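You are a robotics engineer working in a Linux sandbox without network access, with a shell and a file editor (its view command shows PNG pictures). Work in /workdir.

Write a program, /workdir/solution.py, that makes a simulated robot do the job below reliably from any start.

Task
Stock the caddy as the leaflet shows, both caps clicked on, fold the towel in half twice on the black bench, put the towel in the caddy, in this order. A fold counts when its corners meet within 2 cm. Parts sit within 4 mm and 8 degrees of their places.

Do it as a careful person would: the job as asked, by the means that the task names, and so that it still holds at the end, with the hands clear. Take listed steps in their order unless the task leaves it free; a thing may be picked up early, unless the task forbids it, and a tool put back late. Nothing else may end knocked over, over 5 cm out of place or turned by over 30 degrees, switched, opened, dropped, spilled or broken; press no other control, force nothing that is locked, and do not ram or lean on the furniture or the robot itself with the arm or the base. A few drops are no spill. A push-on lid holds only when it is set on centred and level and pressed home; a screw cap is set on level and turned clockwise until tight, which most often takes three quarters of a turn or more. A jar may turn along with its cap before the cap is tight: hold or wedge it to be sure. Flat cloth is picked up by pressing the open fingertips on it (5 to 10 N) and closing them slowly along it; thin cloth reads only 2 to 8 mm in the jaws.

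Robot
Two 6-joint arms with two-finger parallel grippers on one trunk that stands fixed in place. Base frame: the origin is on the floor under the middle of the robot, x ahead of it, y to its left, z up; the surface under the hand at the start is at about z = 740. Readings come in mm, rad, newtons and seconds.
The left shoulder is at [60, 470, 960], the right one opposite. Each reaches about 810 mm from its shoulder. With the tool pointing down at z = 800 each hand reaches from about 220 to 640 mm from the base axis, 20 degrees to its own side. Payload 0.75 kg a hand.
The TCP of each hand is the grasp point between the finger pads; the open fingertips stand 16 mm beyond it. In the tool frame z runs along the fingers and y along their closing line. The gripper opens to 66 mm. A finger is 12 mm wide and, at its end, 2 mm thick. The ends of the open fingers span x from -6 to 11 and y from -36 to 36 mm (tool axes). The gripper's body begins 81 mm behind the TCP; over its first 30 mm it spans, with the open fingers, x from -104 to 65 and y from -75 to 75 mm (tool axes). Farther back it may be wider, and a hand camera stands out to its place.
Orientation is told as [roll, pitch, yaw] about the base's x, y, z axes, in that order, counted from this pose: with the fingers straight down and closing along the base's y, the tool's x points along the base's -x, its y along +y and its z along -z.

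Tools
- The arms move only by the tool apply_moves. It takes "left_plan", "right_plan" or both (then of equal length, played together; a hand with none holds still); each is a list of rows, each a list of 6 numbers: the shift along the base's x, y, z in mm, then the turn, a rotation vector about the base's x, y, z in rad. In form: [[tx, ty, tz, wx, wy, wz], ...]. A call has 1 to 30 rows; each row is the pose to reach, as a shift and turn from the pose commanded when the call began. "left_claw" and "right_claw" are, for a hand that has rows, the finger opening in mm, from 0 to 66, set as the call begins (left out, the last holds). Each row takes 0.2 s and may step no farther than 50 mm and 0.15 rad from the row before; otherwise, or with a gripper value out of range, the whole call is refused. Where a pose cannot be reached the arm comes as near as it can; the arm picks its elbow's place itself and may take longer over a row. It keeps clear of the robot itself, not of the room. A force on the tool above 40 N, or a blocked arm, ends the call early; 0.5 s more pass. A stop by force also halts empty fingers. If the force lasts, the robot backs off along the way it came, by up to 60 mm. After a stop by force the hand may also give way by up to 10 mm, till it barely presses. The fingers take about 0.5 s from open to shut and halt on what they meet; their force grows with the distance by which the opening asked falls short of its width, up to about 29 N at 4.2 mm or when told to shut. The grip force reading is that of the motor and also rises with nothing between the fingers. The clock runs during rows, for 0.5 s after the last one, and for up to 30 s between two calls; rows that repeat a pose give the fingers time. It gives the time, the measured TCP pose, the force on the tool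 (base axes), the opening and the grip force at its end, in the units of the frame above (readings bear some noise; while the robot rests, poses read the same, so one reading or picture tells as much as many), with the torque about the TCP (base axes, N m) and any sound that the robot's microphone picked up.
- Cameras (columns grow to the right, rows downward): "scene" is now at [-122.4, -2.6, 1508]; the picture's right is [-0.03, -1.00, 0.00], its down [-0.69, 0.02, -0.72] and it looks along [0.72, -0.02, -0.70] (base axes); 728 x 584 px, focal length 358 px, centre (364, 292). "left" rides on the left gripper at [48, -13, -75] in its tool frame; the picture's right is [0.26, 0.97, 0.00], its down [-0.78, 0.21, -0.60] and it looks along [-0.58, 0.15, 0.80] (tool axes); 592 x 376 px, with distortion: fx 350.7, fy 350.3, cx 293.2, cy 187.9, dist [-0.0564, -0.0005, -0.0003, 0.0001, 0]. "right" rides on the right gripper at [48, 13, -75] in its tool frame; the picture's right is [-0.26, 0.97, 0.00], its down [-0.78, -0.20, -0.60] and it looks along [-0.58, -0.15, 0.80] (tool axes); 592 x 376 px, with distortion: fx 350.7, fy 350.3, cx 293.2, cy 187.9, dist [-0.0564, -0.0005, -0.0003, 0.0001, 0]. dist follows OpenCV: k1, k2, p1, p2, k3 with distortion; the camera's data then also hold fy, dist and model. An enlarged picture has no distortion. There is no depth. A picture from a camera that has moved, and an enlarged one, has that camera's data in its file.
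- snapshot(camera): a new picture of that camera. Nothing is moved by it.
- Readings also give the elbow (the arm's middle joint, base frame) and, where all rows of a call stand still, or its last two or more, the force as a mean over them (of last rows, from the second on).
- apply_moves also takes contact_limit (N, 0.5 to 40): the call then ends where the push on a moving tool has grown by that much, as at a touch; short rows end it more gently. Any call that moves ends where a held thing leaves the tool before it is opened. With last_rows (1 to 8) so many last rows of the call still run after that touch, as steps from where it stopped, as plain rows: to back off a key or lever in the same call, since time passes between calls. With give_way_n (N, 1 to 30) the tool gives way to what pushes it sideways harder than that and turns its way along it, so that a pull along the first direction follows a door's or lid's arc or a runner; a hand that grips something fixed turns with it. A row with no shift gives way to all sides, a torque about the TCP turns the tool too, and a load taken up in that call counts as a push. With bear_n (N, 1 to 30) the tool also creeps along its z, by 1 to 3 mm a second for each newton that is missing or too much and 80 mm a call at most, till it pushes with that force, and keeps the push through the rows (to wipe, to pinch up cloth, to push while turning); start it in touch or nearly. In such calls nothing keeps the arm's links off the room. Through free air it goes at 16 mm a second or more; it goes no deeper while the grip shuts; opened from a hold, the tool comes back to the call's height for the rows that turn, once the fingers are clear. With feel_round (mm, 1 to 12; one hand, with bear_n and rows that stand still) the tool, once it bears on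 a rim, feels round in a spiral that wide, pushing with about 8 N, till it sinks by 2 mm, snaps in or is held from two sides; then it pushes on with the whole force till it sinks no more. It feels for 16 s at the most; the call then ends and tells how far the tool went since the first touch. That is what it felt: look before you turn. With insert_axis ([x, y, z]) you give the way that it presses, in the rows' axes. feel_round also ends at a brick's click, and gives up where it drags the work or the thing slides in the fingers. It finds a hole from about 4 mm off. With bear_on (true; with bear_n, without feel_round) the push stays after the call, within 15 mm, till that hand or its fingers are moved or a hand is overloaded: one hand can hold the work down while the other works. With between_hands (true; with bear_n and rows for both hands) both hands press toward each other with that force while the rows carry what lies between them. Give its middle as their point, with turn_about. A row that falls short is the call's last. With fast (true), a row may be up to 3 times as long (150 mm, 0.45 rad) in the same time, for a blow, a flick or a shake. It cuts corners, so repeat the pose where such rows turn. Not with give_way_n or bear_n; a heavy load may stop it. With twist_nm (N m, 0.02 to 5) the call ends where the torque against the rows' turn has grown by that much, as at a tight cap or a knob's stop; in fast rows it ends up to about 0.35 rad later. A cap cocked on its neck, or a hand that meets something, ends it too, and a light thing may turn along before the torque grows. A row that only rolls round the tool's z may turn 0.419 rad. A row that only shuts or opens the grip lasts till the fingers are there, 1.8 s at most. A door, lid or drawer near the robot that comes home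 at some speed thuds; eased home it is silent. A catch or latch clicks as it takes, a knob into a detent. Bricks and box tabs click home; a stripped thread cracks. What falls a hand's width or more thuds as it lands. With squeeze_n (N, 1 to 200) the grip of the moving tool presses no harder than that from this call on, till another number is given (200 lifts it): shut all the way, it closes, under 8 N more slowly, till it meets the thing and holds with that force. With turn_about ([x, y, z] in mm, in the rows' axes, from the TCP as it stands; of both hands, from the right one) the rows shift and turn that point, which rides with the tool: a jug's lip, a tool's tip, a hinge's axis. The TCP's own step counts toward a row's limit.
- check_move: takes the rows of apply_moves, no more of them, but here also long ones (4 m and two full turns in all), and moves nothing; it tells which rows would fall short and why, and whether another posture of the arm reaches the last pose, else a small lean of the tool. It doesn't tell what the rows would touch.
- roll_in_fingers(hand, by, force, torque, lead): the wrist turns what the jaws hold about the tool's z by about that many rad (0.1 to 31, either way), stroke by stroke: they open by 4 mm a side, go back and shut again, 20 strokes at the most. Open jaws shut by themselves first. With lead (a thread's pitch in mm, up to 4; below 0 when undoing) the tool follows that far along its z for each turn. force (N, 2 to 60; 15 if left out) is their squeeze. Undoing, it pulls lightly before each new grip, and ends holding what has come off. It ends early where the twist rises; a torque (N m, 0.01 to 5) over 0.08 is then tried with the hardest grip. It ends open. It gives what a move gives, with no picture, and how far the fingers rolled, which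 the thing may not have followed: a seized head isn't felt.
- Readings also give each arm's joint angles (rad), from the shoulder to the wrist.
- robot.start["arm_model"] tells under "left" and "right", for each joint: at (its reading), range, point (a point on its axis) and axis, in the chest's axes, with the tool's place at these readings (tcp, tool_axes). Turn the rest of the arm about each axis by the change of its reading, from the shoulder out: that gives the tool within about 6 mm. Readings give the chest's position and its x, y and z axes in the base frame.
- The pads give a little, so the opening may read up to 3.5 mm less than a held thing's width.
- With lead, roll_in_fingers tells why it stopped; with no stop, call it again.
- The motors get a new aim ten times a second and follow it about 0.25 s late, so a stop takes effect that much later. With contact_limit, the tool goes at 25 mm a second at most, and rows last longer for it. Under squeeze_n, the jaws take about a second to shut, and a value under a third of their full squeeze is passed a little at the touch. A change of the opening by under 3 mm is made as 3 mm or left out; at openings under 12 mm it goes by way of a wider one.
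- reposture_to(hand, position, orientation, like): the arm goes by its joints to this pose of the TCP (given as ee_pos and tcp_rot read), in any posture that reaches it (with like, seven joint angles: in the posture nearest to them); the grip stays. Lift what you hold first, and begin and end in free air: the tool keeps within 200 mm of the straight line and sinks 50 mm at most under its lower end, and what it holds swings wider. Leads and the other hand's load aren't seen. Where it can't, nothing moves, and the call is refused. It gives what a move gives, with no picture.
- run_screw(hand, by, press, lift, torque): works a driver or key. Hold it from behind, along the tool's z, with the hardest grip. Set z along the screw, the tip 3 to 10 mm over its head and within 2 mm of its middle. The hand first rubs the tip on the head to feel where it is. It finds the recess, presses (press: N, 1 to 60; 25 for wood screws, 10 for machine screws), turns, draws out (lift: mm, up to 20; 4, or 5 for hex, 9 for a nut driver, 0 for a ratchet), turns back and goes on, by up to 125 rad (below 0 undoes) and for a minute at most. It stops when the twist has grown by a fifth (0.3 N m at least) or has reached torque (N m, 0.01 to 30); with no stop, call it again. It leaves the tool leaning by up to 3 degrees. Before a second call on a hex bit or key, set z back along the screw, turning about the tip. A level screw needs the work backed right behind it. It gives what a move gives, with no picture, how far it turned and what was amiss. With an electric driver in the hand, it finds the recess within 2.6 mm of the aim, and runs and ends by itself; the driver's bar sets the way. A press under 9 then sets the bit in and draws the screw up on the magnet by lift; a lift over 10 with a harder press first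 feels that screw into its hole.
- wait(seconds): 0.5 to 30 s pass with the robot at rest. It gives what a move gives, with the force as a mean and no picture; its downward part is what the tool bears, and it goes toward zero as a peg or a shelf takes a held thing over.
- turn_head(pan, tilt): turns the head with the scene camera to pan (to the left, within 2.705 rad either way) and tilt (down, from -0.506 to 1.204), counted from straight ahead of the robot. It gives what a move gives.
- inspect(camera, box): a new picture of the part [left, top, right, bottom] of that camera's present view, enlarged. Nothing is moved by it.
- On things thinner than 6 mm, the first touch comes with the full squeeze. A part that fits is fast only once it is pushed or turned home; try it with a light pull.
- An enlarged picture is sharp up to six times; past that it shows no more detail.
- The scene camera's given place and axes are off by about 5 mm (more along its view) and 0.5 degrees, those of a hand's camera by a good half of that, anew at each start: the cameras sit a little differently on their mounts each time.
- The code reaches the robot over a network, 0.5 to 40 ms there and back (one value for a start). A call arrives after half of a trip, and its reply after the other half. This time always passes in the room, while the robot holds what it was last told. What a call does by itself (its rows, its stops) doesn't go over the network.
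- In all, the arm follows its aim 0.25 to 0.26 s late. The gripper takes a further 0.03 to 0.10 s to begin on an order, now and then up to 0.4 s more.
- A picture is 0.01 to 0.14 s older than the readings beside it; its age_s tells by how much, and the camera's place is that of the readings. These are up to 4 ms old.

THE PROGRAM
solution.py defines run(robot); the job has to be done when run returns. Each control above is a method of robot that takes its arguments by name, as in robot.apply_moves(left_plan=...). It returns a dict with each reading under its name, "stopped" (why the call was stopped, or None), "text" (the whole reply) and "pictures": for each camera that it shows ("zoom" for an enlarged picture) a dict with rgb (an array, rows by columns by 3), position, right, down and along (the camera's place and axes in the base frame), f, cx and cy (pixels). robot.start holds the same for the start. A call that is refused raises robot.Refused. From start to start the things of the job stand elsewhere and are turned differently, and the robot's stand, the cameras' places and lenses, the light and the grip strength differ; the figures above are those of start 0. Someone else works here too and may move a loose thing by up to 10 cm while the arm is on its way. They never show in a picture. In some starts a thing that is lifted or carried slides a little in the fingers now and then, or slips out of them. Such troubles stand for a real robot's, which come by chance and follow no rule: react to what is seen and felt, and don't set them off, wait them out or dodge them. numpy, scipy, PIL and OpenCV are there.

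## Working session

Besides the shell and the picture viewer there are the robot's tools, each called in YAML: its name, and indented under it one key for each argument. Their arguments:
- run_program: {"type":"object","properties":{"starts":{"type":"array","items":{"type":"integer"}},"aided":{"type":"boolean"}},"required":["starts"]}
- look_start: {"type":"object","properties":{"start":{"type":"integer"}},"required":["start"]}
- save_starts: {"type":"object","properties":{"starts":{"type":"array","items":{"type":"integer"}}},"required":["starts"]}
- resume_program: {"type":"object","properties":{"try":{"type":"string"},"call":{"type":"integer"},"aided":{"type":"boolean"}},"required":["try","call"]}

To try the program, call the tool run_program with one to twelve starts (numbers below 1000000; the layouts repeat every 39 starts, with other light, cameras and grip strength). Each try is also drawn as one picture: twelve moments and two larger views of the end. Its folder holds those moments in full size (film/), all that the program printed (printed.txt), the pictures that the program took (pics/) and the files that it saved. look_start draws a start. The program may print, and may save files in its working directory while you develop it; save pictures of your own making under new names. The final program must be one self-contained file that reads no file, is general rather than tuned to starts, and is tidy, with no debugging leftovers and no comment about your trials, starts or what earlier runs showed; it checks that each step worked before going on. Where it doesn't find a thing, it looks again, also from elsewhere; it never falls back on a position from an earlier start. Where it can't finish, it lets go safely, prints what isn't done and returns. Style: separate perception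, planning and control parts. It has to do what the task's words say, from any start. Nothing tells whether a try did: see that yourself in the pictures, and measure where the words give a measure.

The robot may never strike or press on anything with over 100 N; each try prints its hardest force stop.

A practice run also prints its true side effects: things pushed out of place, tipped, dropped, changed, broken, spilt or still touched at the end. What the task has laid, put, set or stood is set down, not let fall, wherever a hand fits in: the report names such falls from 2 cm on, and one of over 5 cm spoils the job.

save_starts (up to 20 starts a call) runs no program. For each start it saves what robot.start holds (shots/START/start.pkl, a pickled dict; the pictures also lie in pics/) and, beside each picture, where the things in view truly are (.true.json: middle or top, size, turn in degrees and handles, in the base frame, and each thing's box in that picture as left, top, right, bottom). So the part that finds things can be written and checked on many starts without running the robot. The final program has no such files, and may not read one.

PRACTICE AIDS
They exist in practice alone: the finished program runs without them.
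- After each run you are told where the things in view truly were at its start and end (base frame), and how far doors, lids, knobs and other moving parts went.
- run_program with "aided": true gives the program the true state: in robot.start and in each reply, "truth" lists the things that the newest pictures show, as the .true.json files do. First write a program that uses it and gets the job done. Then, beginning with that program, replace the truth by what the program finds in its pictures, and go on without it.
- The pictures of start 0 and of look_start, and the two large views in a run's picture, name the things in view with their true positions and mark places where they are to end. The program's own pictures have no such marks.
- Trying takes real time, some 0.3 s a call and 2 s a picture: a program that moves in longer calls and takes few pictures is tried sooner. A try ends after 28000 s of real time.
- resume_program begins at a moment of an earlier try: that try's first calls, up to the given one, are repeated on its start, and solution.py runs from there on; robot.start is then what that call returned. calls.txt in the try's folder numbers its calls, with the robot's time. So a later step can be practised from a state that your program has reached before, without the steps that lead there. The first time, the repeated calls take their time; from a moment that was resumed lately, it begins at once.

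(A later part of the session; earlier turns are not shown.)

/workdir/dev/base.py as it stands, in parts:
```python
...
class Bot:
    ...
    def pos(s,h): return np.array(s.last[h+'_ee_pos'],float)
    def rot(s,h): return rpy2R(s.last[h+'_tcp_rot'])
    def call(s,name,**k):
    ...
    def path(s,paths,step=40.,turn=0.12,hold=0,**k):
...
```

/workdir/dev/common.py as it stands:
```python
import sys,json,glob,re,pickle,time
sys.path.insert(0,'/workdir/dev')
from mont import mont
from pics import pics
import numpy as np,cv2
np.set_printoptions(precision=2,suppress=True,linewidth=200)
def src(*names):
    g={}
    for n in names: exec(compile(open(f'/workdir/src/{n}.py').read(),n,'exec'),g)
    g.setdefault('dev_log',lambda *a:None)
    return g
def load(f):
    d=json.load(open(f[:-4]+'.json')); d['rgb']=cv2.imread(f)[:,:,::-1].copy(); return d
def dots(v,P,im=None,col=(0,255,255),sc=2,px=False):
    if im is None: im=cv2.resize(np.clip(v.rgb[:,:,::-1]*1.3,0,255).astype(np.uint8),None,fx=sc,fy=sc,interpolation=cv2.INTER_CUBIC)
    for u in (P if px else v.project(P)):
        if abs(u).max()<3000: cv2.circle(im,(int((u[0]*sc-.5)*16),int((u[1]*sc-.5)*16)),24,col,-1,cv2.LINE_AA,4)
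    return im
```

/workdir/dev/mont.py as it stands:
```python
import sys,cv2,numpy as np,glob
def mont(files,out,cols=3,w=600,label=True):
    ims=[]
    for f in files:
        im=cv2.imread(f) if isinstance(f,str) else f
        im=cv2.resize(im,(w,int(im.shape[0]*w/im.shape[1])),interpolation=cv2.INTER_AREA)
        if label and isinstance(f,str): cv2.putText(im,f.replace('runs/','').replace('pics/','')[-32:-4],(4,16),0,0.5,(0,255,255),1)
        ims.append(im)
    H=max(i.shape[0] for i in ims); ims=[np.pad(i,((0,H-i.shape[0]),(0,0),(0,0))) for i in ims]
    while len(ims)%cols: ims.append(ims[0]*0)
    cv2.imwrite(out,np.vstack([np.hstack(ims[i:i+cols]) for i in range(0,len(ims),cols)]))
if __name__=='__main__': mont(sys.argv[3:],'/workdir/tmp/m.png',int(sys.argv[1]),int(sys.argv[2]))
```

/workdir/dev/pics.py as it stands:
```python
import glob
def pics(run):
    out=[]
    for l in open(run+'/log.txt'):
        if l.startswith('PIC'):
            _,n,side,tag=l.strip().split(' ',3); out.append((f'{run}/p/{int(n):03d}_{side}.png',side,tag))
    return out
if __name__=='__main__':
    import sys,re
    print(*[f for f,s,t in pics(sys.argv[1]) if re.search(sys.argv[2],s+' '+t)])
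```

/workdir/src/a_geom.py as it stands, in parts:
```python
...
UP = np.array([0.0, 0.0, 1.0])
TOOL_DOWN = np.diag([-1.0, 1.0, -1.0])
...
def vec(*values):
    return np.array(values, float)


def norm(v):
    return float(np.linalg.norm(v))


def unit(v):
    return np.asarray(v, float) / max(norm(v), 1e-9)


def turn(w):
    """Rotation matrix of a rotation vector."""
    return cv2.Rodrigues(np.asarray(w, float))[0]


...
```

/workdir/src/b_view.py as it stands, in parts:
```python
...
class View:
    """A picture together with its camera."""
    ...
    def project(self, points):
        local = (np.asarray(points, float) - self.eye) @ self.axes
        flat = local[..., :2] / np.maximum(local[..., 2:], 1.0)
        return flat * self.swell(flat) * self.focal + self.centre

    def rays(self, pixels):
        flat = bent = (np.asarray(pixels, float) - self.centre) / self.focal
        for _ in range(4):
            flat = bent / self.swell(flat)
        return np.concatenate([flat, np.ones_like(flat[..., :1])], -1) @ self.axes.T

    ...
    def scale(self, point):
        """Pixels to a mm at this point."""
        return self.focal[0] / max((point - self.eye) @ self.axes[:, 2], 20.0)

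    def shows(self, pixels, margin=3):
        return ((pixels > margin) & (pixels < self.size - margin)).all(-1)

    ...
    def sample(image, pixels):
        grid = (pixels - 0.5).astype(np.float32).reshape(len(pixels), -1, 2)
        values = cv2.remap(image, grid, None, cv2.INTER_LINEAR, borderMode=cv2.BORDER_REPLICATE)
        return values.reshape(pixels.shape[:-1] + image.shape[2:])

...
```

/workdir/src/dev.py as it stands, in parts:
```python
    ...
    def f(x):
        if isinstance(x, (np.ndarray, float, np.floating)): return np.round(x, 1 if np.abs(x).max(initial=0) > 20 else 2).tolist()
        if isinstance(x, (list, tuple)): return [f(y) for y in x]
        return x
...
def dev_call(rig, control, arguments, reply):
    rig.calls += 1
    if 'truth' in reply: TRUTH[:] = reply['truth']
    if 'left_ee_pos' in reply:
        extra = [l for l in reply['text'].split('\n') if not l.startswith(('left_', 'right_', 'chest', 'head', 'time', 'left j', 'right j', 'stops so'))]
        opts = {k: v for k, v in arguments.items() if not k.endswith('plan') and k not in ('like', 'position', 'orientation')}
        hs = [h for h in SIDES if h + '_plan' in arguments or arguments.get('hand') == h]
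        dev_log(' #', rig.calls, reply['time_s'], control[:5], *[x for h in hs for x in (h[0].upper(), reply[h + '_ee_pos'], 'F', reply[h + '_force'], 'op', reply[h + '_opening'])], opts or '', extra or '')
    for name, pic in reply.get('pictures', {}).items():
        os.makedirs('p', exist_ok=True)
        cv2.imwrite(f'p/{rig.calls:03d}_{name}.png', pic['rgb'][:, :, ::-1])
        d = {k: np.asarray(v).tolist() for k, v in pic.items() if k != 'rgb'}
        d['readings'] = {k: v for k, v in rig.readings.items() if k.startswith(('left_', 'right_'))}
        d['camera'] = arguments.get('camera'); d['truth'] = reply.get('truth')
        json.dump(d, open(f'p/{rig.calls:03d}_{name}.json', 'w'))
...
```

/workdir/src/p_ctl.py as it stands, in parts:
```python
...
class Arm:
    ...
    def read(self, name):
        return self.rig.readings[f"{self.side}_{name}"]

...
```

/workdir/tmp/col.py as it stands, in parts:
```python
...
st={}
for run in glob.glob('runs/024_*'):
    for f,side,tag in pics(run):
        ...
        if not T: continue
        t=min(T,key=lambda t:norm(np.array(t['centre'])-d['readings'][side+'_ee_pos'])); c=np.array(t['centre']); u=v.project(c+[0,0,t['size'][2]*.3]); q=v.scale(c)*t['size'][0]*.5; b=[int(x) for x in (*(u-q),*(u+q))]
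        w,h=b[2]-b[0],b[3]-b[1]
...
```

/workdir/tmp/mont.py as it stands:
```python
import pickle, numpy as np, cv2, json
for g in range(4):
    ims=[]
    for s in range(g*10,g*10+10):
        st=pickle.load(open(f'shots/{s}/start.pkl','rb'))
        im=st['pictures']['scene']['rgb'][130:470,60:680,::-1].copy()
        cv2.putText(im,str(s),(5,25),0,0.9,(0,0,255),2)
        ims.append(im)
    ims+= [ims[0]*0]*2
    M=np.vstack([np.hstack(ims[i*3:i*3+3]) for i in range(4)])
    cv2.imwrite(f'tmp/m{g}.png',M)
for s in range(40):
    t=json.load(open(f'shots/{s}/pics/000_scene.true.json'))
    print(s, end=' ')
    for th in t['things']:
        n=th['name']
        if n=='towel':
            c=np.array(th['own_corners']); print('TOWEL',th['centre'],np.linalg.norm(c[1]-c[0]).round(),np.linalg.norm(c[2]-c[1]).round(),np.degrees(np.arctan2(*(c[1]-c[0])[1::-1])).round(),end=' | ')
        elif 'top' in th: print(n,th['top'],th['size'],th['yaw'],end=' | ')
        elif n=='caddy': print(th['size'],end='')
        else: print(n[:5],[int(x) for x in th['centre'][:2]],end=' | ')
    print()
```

View /workdir/tmp/m.png

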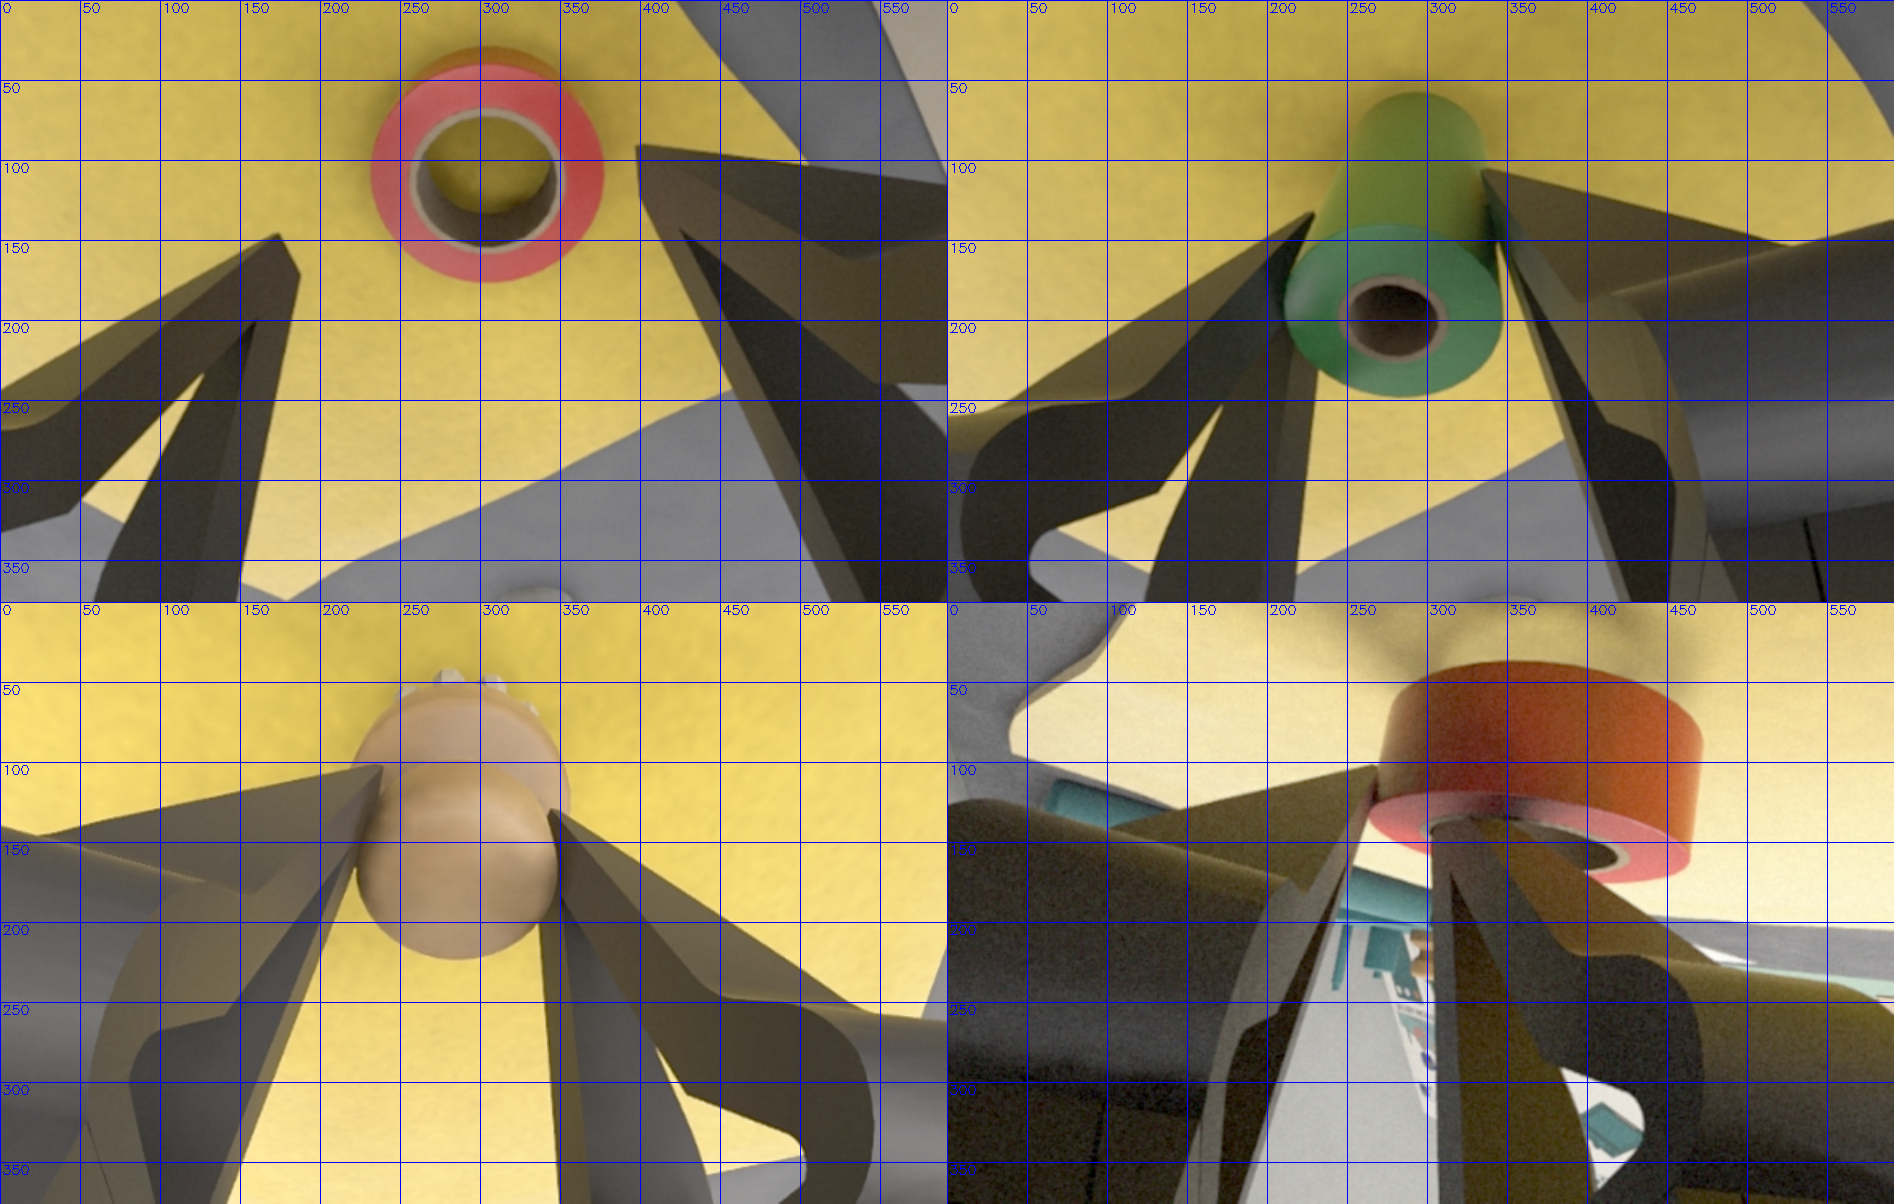

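```bash
cd /workdir; cat > src/c_fit.py <<'EOF'
class Pose:
    """Where a thing's own frame lies."""

    def __init__(self, origin, axes=None):
        self.origin = np.array(origin, float)
        self.axes = np.eye(3) if axes is None else axes

    def __call__(self, points):
        return np.asarray(points, float) @ self.axes.T + self.origin

    def __matmul__(self, other):
        return Pose(self(other.origin), self.axes @ other.axes)

    def inverse(self):
        return Pose(-self.axes.T @ self.origin, self.axes.T)

    def shifted(self, shift):
        return Pose(self.origin + shift, self.axes)

    def turned(self, rotation, pivot):
        return Pose(rotation @ (self.origin - pivot) + pivot, rotation @ self.axes)

    @property
    def tilt(self):
        return float(np.arccos(np.clip(self.axes[2, 2], -1, 1)))


def edge_line(a, b, spacing=5.0):
    """Points along a straight edge, each with its direction."""
    a, b = np.array(a, float), np.array(b, float)
    count = max(2, int(norm(b - a) / spacing))
    shares = (np.arange(count)[:, None] + 0.5) / count
    return np.hstack([a + (b - a) * shares, np.tile(unit(b - a), (count, 1))])


def edge_ring(centre, radius, count, first=0.0, last=2 * np.pi):
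    """Points along a level arc, each with its direction."""
    angles = first + (last - first) * (np.arange(count) + 0.5) / count
    outward = np.stack([np.cos(angles), np.sin(angles), 0 * angles], 1)
    return np.hstack([centre + radius * outward, np.sign(last - first) * np.cross(UP, outward)])


def edge_pixels(view, edges, pose):
    """Where edge points fall in the picture, and the unit normals to their right."""
    pixels = view.project(pose(edges[:, :3]))
    ahead = view.project(pose(edges[:, :3] + 0.05 * edges[:, 3:])) - pixels
    ahead /= np.linalg.norm(ahead, axis=1, keepdims=True) + 1e-12
    return pixels, np.stack([-ahead[:, 1], ahead[:, 0]], 1)


def in_plain_sight(view, pixels):
    return view.shows(pixels) & (view.sample(view.hidden, pixels[:, None])[:, 0] < 0.01)


def find_edges(view, pixels, normals, width, likeness=None):
    """The best edge within so many pixels along each normal, and whether there is one.

    With a likeness map, edges count more where it falls off along the normal.
    """
    steps = np.arange(-width - 1, width + 1.01, 0.5)
    line = pixels[:, None] + steps[:, None] * normals[:, None]
    aside = np.arange(-2, 3)[:, None] * (normals[:, ::-1] * [1, -1])[:, None, None]
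    tones = view.sample(view.tones, line[:, :, None] + aside).mean(2)
    slope = np.linalg.norm(tones[:, 2:] - tones[:, :-2], axis=2)
    steps, line = steps[2:-2], line[:, 2:-2]
    before, here, after = slope[:, :-2], slope[:, 1:-1], slope[:, 2:]
    merit = (here >= before) & (here > after) & (here > 0.08)
    merit = merit * np.minimum(here, 0.6) * np.exp(-(steps / width) ** 2)
    if likeness is not None:
        step = 3 * normals[:, None]
        merit *= 0.25 + np.clip(view.sample(likeness, line - step) - view.sample(likeness, line + step), -0.2, 1)
    best = (np.arange(len(pixels)), merit.argmax(1))
    bend = np.minimum(before[best] - 2 * here[best] + after[best], -1e-9)
    found = line[best] + np.clip(0.25 * (before[best] - after[best]) / bend, -0.5, 0.5)[:, None] * normals
    return found, (merit[best] > 0) & in_plain_sight(view, found)


def fit_pose(view, model, guess, pivot, widths, slack, likeness=None):
    """Lay a model's edges on the picture's; gives the pose and how many edge points agree.

    model(eye) gives the edges as seen from there. slack is how far the guess may be off:
    three turns about the pivot, then three shifts.
    """
    pose, change = guess, np.zeros(6)
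    centre = guess(pivot)

    def changed(by):
        return guess.turned(turn(by[:3]), centre).shifted(by[3:])

    agreeing = seen = 0
    for width in widths:
        edges = model(pose.inverse()(view.eye))
        pixels, normals = edge_pixels(view, edges, pose)
        sighted = in_plain_sight(view, pixels)
        seen = int(sighted.sum())
        if seen < 8:
            return guess, 0, seen
        found, good = find_edges(view, pixels[sighted], normals[sighted], width, likeness)
        points, found, normals = edges[sighted, :3][good], found[good], normals[sighted][good]

        def misses(by):
            return ((view.project(changed(by)(points)) - found) * normals).sum(1)

        for _ in range(3):
            miss = misses(change)
            slopes = np.stack([(misses(change + 1e-4 * row) - miss) / 1e-4 for row in np.eye(6)], 1)
            weights = 1 / ((0.3 * width) ** 2 + miss ** 2) / 4
            prior = 1 / np.square(slack)
            change = change - np.linalg.solve(slopes.T @ (slopes * weights[:, None]) + np.diag(prior),
                                              slopes.T @ (weights * miss) + prior * change)
        pose = changed(change)
        agreeing = int((np.abs(misses(change)) < 1.2).sum())
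    return pose, agreeing, seen


class Solid:
    """A round thing, as convex pieces that each have a profile of (radius, height)."""

    def __init__(self, pieces, core=0.0):
        self.core = core
        self.radius = max(radius for piece in pieces for radius, _ in piece)
        self.height = max(height for piece in pieces for _, height in piece)
        self.middle = vec(0, 0, self.height / 2)
        self.clouds = [np.vstack([edge_ring(vec(0, 0, height), radius, 60)[:, :3] for radius, height in piece])
                       for piece in pieces]

    def flatten(self, points, eye):
        """Points as seen from the eye, on a plane through the middle."""
        sight = unit(self.middle - eye)
        right = unit(np.cross(sight, vec(0.013, 0.007, 1)))
        local = (points - eye) @ np.array([right, np.cross(sight, right), sight]).T
        return np.float32(local[:, :2] / np.maximum(local[:, 2:], 1) * norm(self.middle - eye))

    def hulls(self, eye):
        """Each piece's outline as a closed run of points."""
        return [cloud[cv2.convexHull(self.flatten(cloud, eye), returnPoints=False, clockwise=True)[:, 0]]
                for cloud in self.clouds]

    def covers(self, points, eye, hulls):
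        """Which points lie within the given outlines, as seen from the eye."""
        flat, within = self.flatten(points, eye), np.zeros(len(points), bool)
        for hull in hulls:
            corners = self.flatten(hull, eye)
            sides, offsets = np.roll(corners, -1, 0) - corners, flat[:, None] - corners
            within |= (sides[:, 0] * offsets[..., 1] - sides[:, 1] * offsets[..., 0] < 0).all(1)
        return within

    def edges(self, eye):
        """The outline and the rim of the core, running so that the body lies to the left."""
        hulls, runs = self.hulls(eye), []
        for i, hull in enumerate(hulls):
            hull = np.vstack([hull, hull[:1]])
            marks = np.r_[0, np.cumsum(np.linalg.norm(np.diff(self.flatten(hull, eye), axis=0), axis=1))]
            stations = np.linspace(0, marks[-1], 64, endpoint=False)
            behind, here, ahead = (np.stack([np.interp((stations + step) % marks[-1], marks, column)
                                             for column in hull.T], 1) for step in (-1, 0, 1))
            runs.append(np.hstack([here, (ahead - behind) / 2])[~self.covers(here, eye, hulls[:i] + hulls[i + 1:])])
        if self.core and not 0 < eye[2] < self.height:
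            above = eye[2] > 0
            runs.append(edge_ring(vec(0, 0, self.height * above), self.core, 32, 0, 2 * np.pi * (-1 if above else 1)))
        return np.vstack(runs)


def rounded(radius, low, high, below, above):
    """Profile of a cylinder whose lower and upper edges are rounded by these radii."""
    angles = np.linspace(0, np.pi / 2, 5)
    return ([(radius - below * (1 - np.sin(a)), low + below * (1 - np.cos(a))) for a in angles[:5 if below else 1]]
            + [(radius - above * (1 - np.cos(a)), high - above * (1 - np.sin(a))) for a in angles[:5 if above else 1]])


EOF
cat > tmp/fing.py <<'EOF'
import sys; sys.path.insert(0,'dev')
from common import *
globals().update(src('a_geom','b_view','c_fit'))
from scipy.optimize import least_squares
def tool(d):
    s=d['camera']; rd=d['readings']; return Pose(rd[s+'_ee_pos'],Rotation.from_euler('xyz',rd[s+'_tcp_rot']).as_matrix()@TOOL_DOWN),rd[s+'_opening']
d=load('runs/024_start10/p/071_right.png'); v=View(d); T,op=tool(d); e=T.inverse()(v.eye)
for nm,us in (('A',[(174,146),(398,90)]),('B',[(187,172),(400,122)]),('C',[(150,358),(520,376)])):
    for u,s in zip(us,(-1,1)):
        r=v.rays(np.array(u,float))@T.axes; print(nm,e+r*(s*op/2-e[1])/r[1])
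def model(x,op):
    xa,za,xb,zb,xc,ya,xd,yd=x; E=[]
    for s in(-1,1):
        A=vec(xa,s*(op/2+ya),za); B=vec(xb,s*op/2,zb); C=vec(xc,s*op/2,-35); D=vec(xd,s*(op/2+yd),-20)
        E+=[np.hstack([a+(b-a)*np.linspace(.1,.9,n)[:,None],np.tile(unit(b-a),(n,1))]) for a,b,n in((A,D,14),(A,B,4),(B,C,14))]
    return np.vstack(E)
x=np.array([7,16,-4,16,-15,1,18,12.])
V=[]
for run in sorted(glob.glob('runs/024_*')):
    for side in('left','right'):
        fs=[f for f,s,t in pics(run) if s==side and (t.endswith('hover') or t.endswith('carried') or t.endswith('shut'))]
        if fs: V.append(dict(k=(run,side),off=np.zeros(6),w=[(View(load(f)),*tool(load(f))) for f in fs[:8]]))
def pose(T,o): return T@Pose(o[3:],turn(o[:3])).turned(np.eye(3),0) if 0 else T@Pose([0,0,0]).turned(turn(o[:3]),vec(48,0,-75)).shifted(o[3:])
for W in (25,18,12,8,5,3,3):
    obs=[]
    for i,c in enumerate(V):
        for v,T,op in c['w']:
            M=model(x,op); u,n=edge_pixels(v,M,pose(T,c['off'])); f,ok=find_edges(v,u,n,W); ok&=v.shows(u)
            if op<60: ok[np.r_[14:24,46:56]]=False
            obs.append((i,v,T,op,f[ok],n[ok],ok))
    def res(p):
        o=p[8:].reshape(-1,6)
        return np.concatenate([((v.project(pose(T,o[i])(model(p[:8],op)[ok,:3]))-f)*n).sum(1) for i,v,T,op,f,n,ok in obs]+[(o/[.005,.005,.005,2,2,2]).ravel()*W*.5])
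    r=least_squares(res,np.r_[x,np.concatenate([c['off'] for c in V])],loss='cauchy',f_scale=W/4,max_nfev=5,x_scale='jac'); x=r.x[:8]
    for c,o in zip(V,r.x[8:].reshape(-1,6)): c['off']=o
    print(W,x,np.median(abs(r.fun)))
for c in V: print(c['k'],np.degrees(c['off'][:3]),c['off'][3:])
mont([dots(v,pose(T,c['off'])(model(x,op)[:,:3])) for c in V[:2] for v,T,op in c['w'][:2]],'tmp/m.png',2,800)
EOF
time python3 tmp/fing.py
```

```text
A [  7.8  -32.9   12.89]
A [ 4.07 32.9  22.21]
B [ -1.29 -32.9   12.48]
B [-7.2  32.9  23.81]
C [-12.52 -32.9  -39.5 ]
C [-12.63  32.9  -51.14]
25 [ 7.34 17.05 -0.22 14.29 -8.27  1.07 17.52 11.6 ] 1.9674525959471247
18 [ 7.94 17.14 -1.74 14.42 -8.36  0.37 17.26 12.2 ] 1.1426481832432045
12 [ 8.91 16.8  -1.78 16.65 -8.72  0.02 17.05 13.72] 0.8275675248605716
8 [ 8.72 17.52 -1.79 16.82 -8.51  0.28 17.1  13.86] 0.7858734299977118
5 [ 8.71 17.64 -1.71 16.75 -8.51  0.36 17.22 13.57] 0.7130129896037134
3 [ 8.75 17.51 -1.73 16.7  -8.46  0.34 17.3  13.33] 0.6295499476765198
3 [ 8.78 17.44 -1.72 16.7  -8.47  0.32 17.3  13.31] 0.612315993267785
('runs/024_start0', 'left') [-1.81 -0.03 -0.54] [-2.02 -5.63  1.22]
('runs/024_start0', 'right') [ 1.74 -0.01  0.76] [-0.3   3.01  0.16]
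('runs/024_start10', 'left') [-2.21  0.22 -1.33] [ 1.12 -3.48  0.88]
('runs/024_start10', 'right') [ 1.58 -0.04  0.91] [-2.11  2.02 -0.28]
('runs/024_start13', 'left') [-1.38  0.09 -0.64] [ 2.54 -2.45 -2.09]
('runs/024_start13', 'right') [ 2.24 -0.32  0.87] [-0.38  3.3  -3.45]
('runs/024_start2', 'left') [-2.69  0.19 -0.83] [ 1.8  -2.75 -7.02]
('runs/024_start2', 'right') [ 1.6  -0.51  2.02] [-0.3   3.98 -4.39]
('runs/024_start23', 'left') [-0.52 -0.08  0.28] [ 0.23 -4.02  0.92]
('runs/024_start23', 'right') [ 0.77 -0.66  0.41] [ 1.21  4.5  -5.86]
('runs/024_start32', 'left') [-1.57  0.01 -0.83] [-0.24 -4.1   3.16]
('runs/024_start32', 'right') [1.66 0.02 1.01] [-1.15  3.57 -1.64]
('runs/024_start4', 'left') [-1.84 -0.05 -0.77] [-0.09 -2.31  0.35]
('runs/024_start4', 'right') [3.03 0.18 1.03] [ 0.62  2.15 -0.24]
real	0m56.808s
user	0m58.978s
sys	0m1.043s
```

View /workdir/tmp/m.png

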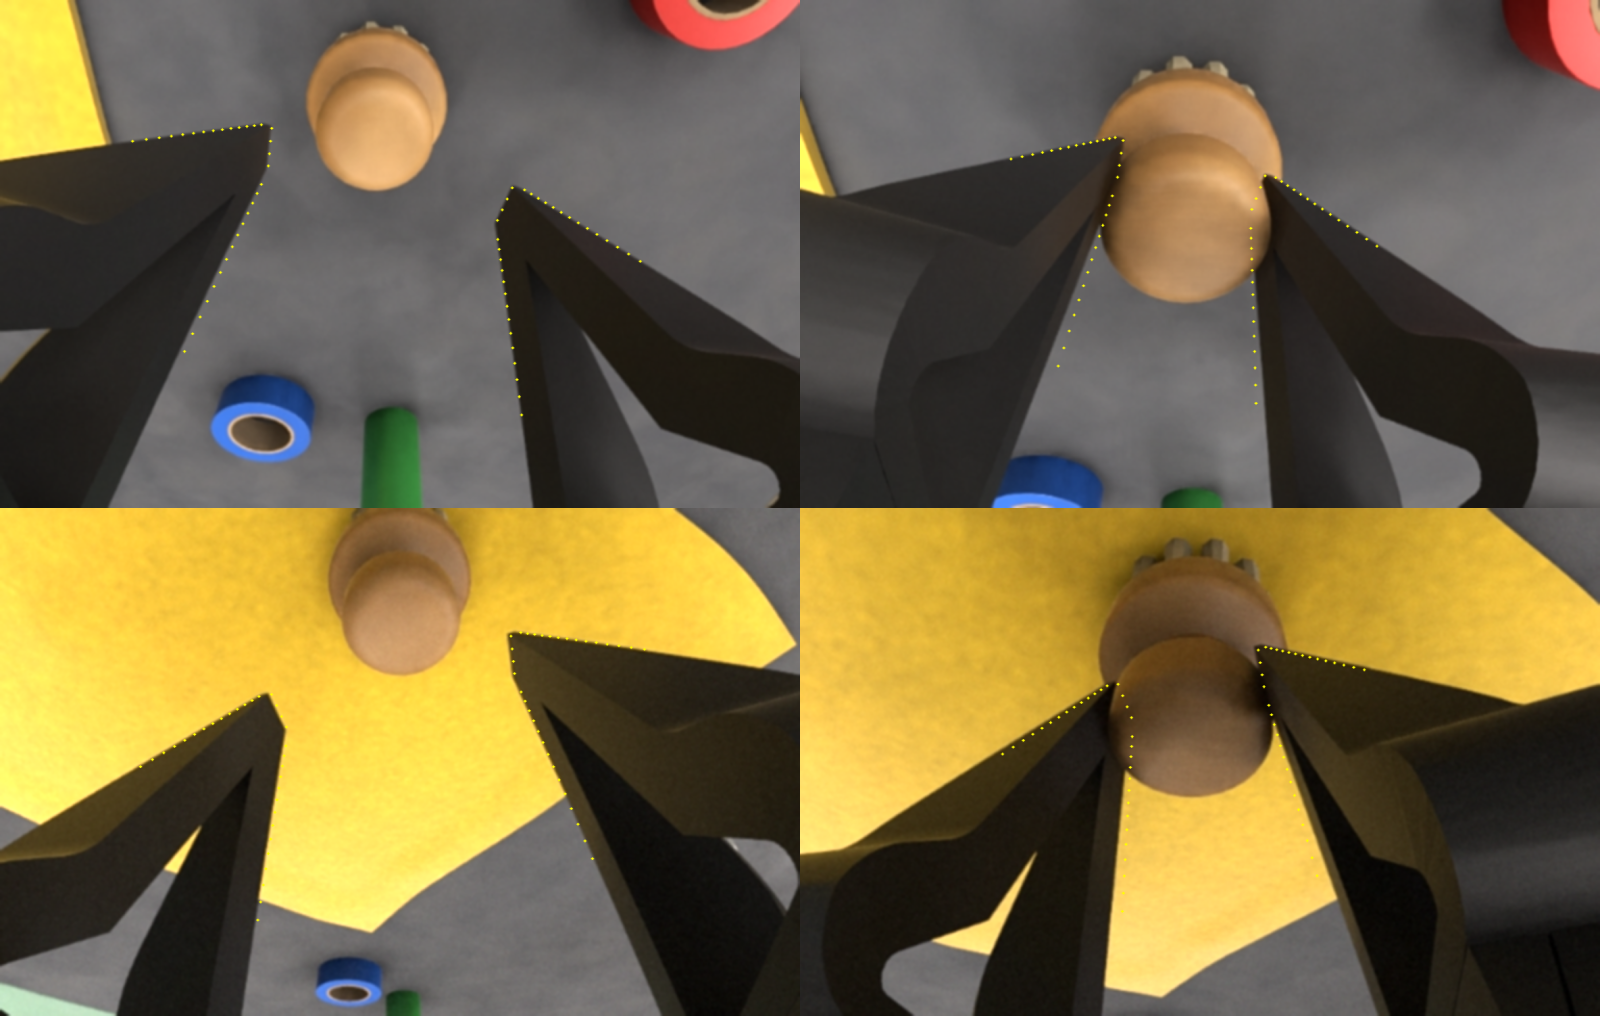

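```bash
cd /workdir; sed -i 's/xa,za,xb,zb,xc,ya,xd,yd=x/xa,za,xb,zb,xc,ya,xd,yd,yb,yc=x/; s/B=vec(xb,s\*op\/2,zb); C=vec(xc,s\*op\/2,-35)/B=vec(xb,s*(op\/2+yb),zb); C=vec(xc,s*(op\/2+yc),-35)/; s/x=np.array(\[7,16,-4,16,-15,1,18,12.\])/x=np.array([7,16,-4,16,-11,1,17,13.,0.5,3])/; s/p\[8:\]/p[10:]/; s/p\[:8\]/p[:10]/; s/r.x\[:8\]/r.x[:10]/; s/r.x\[8:\]/r.x[10:]/; s/for W in (25,18,12,8,5,3,3)/for W in (25,18,12,8,6,5,3,3,3)/; s/ravel()\*W\*.5\])/ravel()*W*.2])/' tmp/fing.py; time python3 tmp/fing.py | tail -18
```

```text
5 [  8.9   15.22  -0.79  14.07 -18.53   0.56  15.76  16.59   0.02   4.91] 0.5775374075596156
3 [  8.89  15.24  -0.87  14.15 -18.7    0.61  15.66  16.91   0.07   4.97] 0.5340097486657939
3 [  8.86  15.27  -0.89  14.14 -18.73   0.65  15.64  16.94   0.08   4.99] 0.5326939356649087
3 [  8.82  15.36  -0.89  14.18 -18.75   0.67  15.68  16.84   0.08   4.99] 0.5303745224419099
('runs/024_start0', 'left') [-0.6   0.17  0.09] [-2.63 -2.83  3.57]
('runs/024_start0', 'right') [-0.13  0.05 -0.25] [-0.61 -1.23  2.52]
('runs/024_start10', 'left') [ 0.27 -0.08  0.1 ] [1.49 2.11 3.1 ]
('runs/024_start10', 'right') [-1.28  0.18  0.84] [-0.4   0.15 -4.81]
('runs/024_start13', 'left') [-0.23 -0.02 -0.19] [2.47 0.06 0.4 ]
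('runs/024_start13', 'right') [ 0.02 -0.16 -0.47] [-0.9  -1.87 -0.92]
('runs/024_start2', 'left') [-0.37  0.11  0.53] [ 1.67  2.75 -4.47]
('runs/024_start2', 'right') [-0.53 -0.32  0.75] [-1.   -1.01 -1.28]
('runs/024_start23', 'left') [0.79 0.13 2.94] [ 4.06  3.59 -8.85]
('runs/024_start23', 'right') [-0.37 -0.05 -0.43] [-0.05  1.47 -3.75]
('runs/024_start32', 'left') [0.33 0.06 0.29] [-0.71  0.31  6.04]
('runs/024_start32', 'right') [-0.45  0.14 -0.34] [-1.63 -1.39  0.76]
('runs/024_start4', 'left') [-0.03 -0.15  0.21] [-0.2   1.78  2.85]
('runs/024_start4', 'right') [-0.2  -0.14  0.64] [ 2.92 -0.59 -4.49]
real	1m0.994s
user	1m6.230s
sys	0m0.938s
```

```bash
cd /workdir; python3 - <<'EOF'
s=open('src/c_fit.py').read()
s=s.replace('''class Solid:''','''def grid(*spans, step):
    """All shifts within these half spans along x, y and z."""
    ticks = [step * np.arange(-int(span / step), int(span / step) + 1) for span in spans]
    return np.stack(np.meshgrid(*ticks), -1).reshape(-1, 3)


def contrasts(view, edges, pose, shifts, likeness, depth):
    """For each shift of the pose, how much the likeness falls off across the edges, 1 at best."""
    normals = edge_pixels(view, edges, pose)[1] * max(2.0, depth * view.scale(pose(edges[:, :3].mean(0))))
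    pixels = view.project(pose(edges[:, :3]) + shifts[:, None])
    sighted = view.shows(pixels) & (view.sample(view.hidden, pixels) < 0.01)
    fall = np.clip(view.sample(likeness, pixels - normals) - view.sample(likeness, pixels + normals), -1, 1)
    return (fall * sighted).sum(1) / np.maximum(sighted.sum(1), 0.5 * len(edges))


def search_pose(view, edges, guess, spans, step, likeness):
    """The shift of a guess at which the edges enclose the likeness best, and that contrast."""
    shifts = grid(*spans, step=step)
    scores = contrasts(view, edges, guess, shifts, likeness, 0.8 * step)
    return guess.shifted(shifts[scores.argmax()]), float(scores.max())


class Solid:''')
open('src/c_fit.py','w').write(s)
EOF
cat > tmp/fing.py <<'EOF'
import sys; sys.path.insert(0,'dev')
from common import *
globals().update(src('a_geom','b_view','c_fit'))
from scipy.optimize import least_squares
def tool(d):
    s=d['camera']; rd=d['readings']; return Pose(rd[s+'_ee_pos'],Rotation.from_euler('xyz',rd[s+'_tcp_rot']).as_matrix()@TOOL_DOWN),rd[s+'_opening']
def model(x,op):
    xa,za,xb,zb,xc,ya,xd,yd,yb,yc=x; E=[]
    for s in(-1,1):
        A=vec(xa,s*(op/2+ya),za); B=vec(xb,s*(op/2+yb),zb); C=vec(xc,s*(op/2+yc),-35); D=vec(xd,s*(op/2+yd),-20)
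        E+=[np.hstack([a+(b-a)*np.linspace(.12,.88,n)[:,None],np.tile(unit(b-a)*s,(n,1))]) for a,b,n in((D,A,14),(A,B,5),(B,C,14))]
    return np.vstack(E)
x=np.array([8.8,15.4,-.9,14.2,-18.7,.6,15.7,16.8,.1,5])
V=[]
for run in sorted(glob.glob('runs/024_*')):
    for side in('left','right'):
        fs=[f for f,s,t in pics(run) if s==side and t.endswith('hover')]
        if fs: V.append(dict(k=(run,side),off=np.zeros(6),w=[(View(load(f)),*tool(load(f))) for f in fs[:5]]))
def pose(T,o): return T@Pose([0,0,0]).turned(turn(o[:3]),vec(48,0,-75)).shifted(o[3:])
for c in V:
    o=[]
    for v,T,op in c['w']:
        v.dark=-np.log(v.value+10)*2
        p,sc=search_pose(v,model(x,op),T,(8,8,9),1.2,v.dark); o.append(np.r_[T.inverse()(p.origin),sc])
    c['off'][3:]=np.median(o,0)[:3]; print(c['k'],np.median(o,0),np.std(o,0))
for W in (6,6,4,3,3):
    obs=[]
    for i,c in enumerate(V):
        for v,T,op in c['w']:
            M=model(x,op); u,n=edge_pixels(v,M,pose(T,c['off'])); f,ok=find_edges(v,u,n,W,v.dark); ok&=v.shows(u)
            obs.append((i,v,T,op,f[ok],n[ok],ok))
    def res(p):
        o=p[10:].reshape(-1,6)
        return np.concatenate([((v.project(pose(T,o[i])(model(p[:10],op)[ok,:3]))-f)*n).sum(1) for i,v,T,op,f,n,ok in obs]+[(o/[.005,.005,.005,2,2,3]).ravel()*W*.2])
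    r=least_squares(res,np.r_[x,np.concatenate([c['off'] for c in V])],loss='cauchy',f_scale=W/4,max_nfev=6,x_scale='jac'); x=r.x[:10]
    for c,o in zip(V,r.x[10:].reshape(-1,6)): c['off']=o
    print(W,x,np.median(abs(r.fun)))
for c in V: print(c['k'],np.degrees(c['off'][:3]),c['off'][3:])
R=np.full((len(obs),66),np.nan)
for j,(i,v,T,op,f,n,ok) in enumerate(obs): R[j,ok]=((v.project(pose(T,V[i]['off'])(model(x,op)[ok,:3]))-f)*n).sum(1)
for k in (0,1): print(np.nanmedian(R[[o[0]%2==k for o in obs]],0).round(1))
EOF
time python3 tmp/fing.py
```

```text
('runs/024_start0', 'left') [-1.91 -2.11  3.6   1.  ] [0.34 0.33 0.65 0.01]
('runs/024_start0', 'right') [-0.42 -0.98  3.62  1.  ] [0.83 1.14 2.4  0.03]
('runs/024_start10', 'left') [1.35 1.17 3.6  1.  ] [0.34 0.57 0.48 0.  ]
('runs/024_start10', 'right') [-2.25 -1.91  2.41  1.  ] [0.89 0.37 1.62 0.  ]
('runs/024_start13', 'left') [ 2.61  0.61 -0.    1.  ] [0.05 0.21 1.07 0.  ]
('runs/024_start13', 'right') [-0.96 -0.96 -1.02  0.98] [0.31 0.29 0.63 0.01]
('runs/024_start2', 'left') [ 1.72  2.24 -4.77  0.99] [0.31 0.6  0.6  0.01]
('runs/024_start2', 'right') [-3.53 -3.46  4.81  0.99] [0.39 0.25 0.91 0.  ]
('runs/024_start23', 'left') [-0.1  -3.52  4.78  1.  ] [0.62 0.42 0.93 0.  ]
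('runs/024_start23', 'right') [ 0.29  2.66 -3.6   1.  ] [0.67 0.14 0.6  0.01]
('runs/024_start32', 'left') [0.01 0.   7.19 1.  ] [0.61 0.51 0.97 0.  ]
('runs/024_start32', 'right') [-1.67 -0.42  2.38  1.  ] [0.42 0.25 1.17 0.  ]
('runs/024_start4', 'left') [-0.35  1.19  2.41  1.  ] [0.56 0.18 0.91 0.  ]
('runs/024_start4', 'right') [ 0.72 -3.36  1.09  0.99] [0.34 0.29 0.47 0.01]
6 [  8.79  15.35  -0.93  14.06 -18.72   0.6   15.68  16.78   0.08   4.98] 0.6834478665094146
6 [  8.79  15.35  -0.93  14.05 -18.73   0.6   15.68  16.78   0.07   4.98] 0.6473365512717002
4 [  8.88  15.26  -1.22  14.44 -18.6    0.56  15.57  17.11   0.24   4.94] 0.4596467733717834
3 [  8.47  17.66  -1.5   16.66 -21.22   0.53  15.55  18.6    0.16   5.84] 0.43991624077124547
3 [  8.46  17.45  -1.49  16.43 -21.19   0.54  15.56  18.3    0.16   5.83] 0.44752633012460186
('runs/024_start0', 'left') [-0.05 -0.02  0.32] [-1.77 -1.72  1.28]
('runs/024_start0', 'right') [-0.32  0.07 -0.38] [-0.15 -1.72  0.2 ]
('runs/024_start10', 'left') [ 0.6  -0.07  0.27] [1.97 2.94 0.9 ]
('runs/024_start10', 'right') [-0.76  0.11 -0.54] [-2.09 -3.51 -0.01]
('runs/024_start13', 'left') [ 0.29 -0.03  0.17] [ 2.93  1.38 -1.91]
('runs/024_start13', 'right') [-0.35 -0.09 -0.67] [-0.35 -2.67 -3.48]
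('runs/024_start2', 'left') [0.28 0.05 0.84] [ 2.22  4.08 -6.74]
('runs/024_start2', 'right') [-0.23 -0.08 -0.49] [-2.91 -4.71  2.76]
('runs/024_start23', 'left') [ 0.37 -0.17  0.69] [ 0.07 -1.9   1.98]
('runs/024_start23', 'right') [-0.53  0.07 -0.5 ] [ 0.3   1.16 -6.16]
('runs/024_start32', 'left') [ 0.11 -0.05 -0.06] [-0.05 -0.22  4.04]
('runs/024_start32', 'right') [-0.79  0.18 -0.6 ] [-1.28 -2.27 -1.3 ]
('runs/024_start4', 'left') [ 0.16 -0.14  0.28] [0.31 2.26 0.69]
('runs/024_start4', 'right') [ 0.09  0.23 -0.49] [ 0.87 -4.42 -0.2 ]
[ 0.2  0.   0.2  0.1  0.1  0.1  0.1  0.1  0.  -0.  -0.2 -0.  -0.1 -0.3 -0.1 -0.  -0.1 -0.  -0.  -0.   0.   0.   0.  -0.  -0.  -0.   0.1 -0.  -0.1 -0.1  0.  -0.1 -0.1 -0.3 -0.3 -0.2 -0.2 -0.1 -0.1
  0.  -0.  -0.   0.   0.   0.   0.1  0.2 -0.  -0.   0.  -0.  -0.  -0.1 -0.1 -0.   0.  -0.   0.1  0.   0.   0.   0.   0.1  0.   0.1  0.1]
[-0.1 -0.1 -0.1 -0.1 -0.   0.   0.   0.1  0.1  0.1  0.1  0.1  0.1  0.1  0.2  0.1  0.1  0.  -0.  -0.  -0.1 -0.1 -0.  -0.  -0.1 -0.  -0.  -0.  -0.  -0.1 -0.1 -0.1 -0.1  0.2  0.3  0.2  0.2  0.1  0.1
  0.1  0.   0.   0.   0.1 -0.  -0.  -0.1 -0.   0.   0.1  0.1  0.1  0.1  0.   0.   0.1 -0.   0.   0.1  0.1  0.   0.  -0.  -0.   0.1  0.1]
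real	0m25.896s
user	0m27.480s
sys	0m0.737s
```

```bash
cd /workdir; sed -i 's/x=np.array(\[8.8,15.4,-.9,14.2,-18.7,.6,15.7,16.8,.1,5\])/x=np.array([8.6,16,-1.4,15.3,-20,.55,15.6,17.5,.15,5.3])/; s/ravel()\*W\*.2\])/ravel()*W*.2,[(p[1]-16.2)*20]])/' tmp/fing.py; echo "pickle.dump({c['k']:c['off'] for c in V},open('tmp/off.pkl','wb')); print(np.mean([c['off'] for c in V[::2]],0),np.mean([c['off'] for c in V[1::2]],0))" >> tmp/fing.py; python3 tmp/fing.py | sed -n '19,33p;38p'
```

```text
3 [  8.47  16.3   -1.5   15.29 -20.77   0.53  15.35  17.77   0.15   5.71] 0.4486590880875527
('runs/024_start0', 'left') [-0.04  0.01  0.33] [-1.79 -1.7   2.38]
('runs/024_start0', 'right') [-0.32  0.06 -0.38] [-0.13 -1.73  1.34]
('runs/024_start10', 'left') [ 0.59 -0.07  0.27] [1.98 2.92 2.04]
('runs/024_start10', 'right') [-0.76  0.12 -0.53] [-2.09 -3.48  1.12]
('runs/024_start13', 'left') [ 0.28 -0.02  0.15] [ 2.91  1.35 -0.78]
('runs/024_start13', 'right') [-0.37 -0.08 -0.69] [-0.35 -2.72 -2.35]
('runs/024_start2', 'left') [0.25 0.04 0.82] [ 2.24  4.04 -5.63]
('runs/024_start2', 'right') [-0.21 -0.09 -0.46] [-2.91 -4.65  3.89]
('runs/024_start23', 'left') [ 0.37 -0.14  0.68] [ 0.03 -1.92  3.08]
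('runs/024_start23', 'right') [-0.53  0.07 -0.5 ] [ 0.3   1.16 -5.01]
('runs/024_start32', 'left') [ 0.13 -0.04 -0.05] [-0.06 -0.18  5.15]
('runs/024_start32', 'right') [-0.75  0.17 -0.58] [-1.27 -2.19 -0.15]
('runs/024_start4', 'left') [ 0.16 -0.13  0.27] [0.31 2.25 1.78]
('runs/024_start4', 'right') [ 0.09  0.22 -0.49] [ 0.89 -4.42  0.96]
[ 0.   -0.    0.01  0.8   0.97  1.15] [-0.01  0.   -0.01 -0.8  -2.58 -0.03]
```

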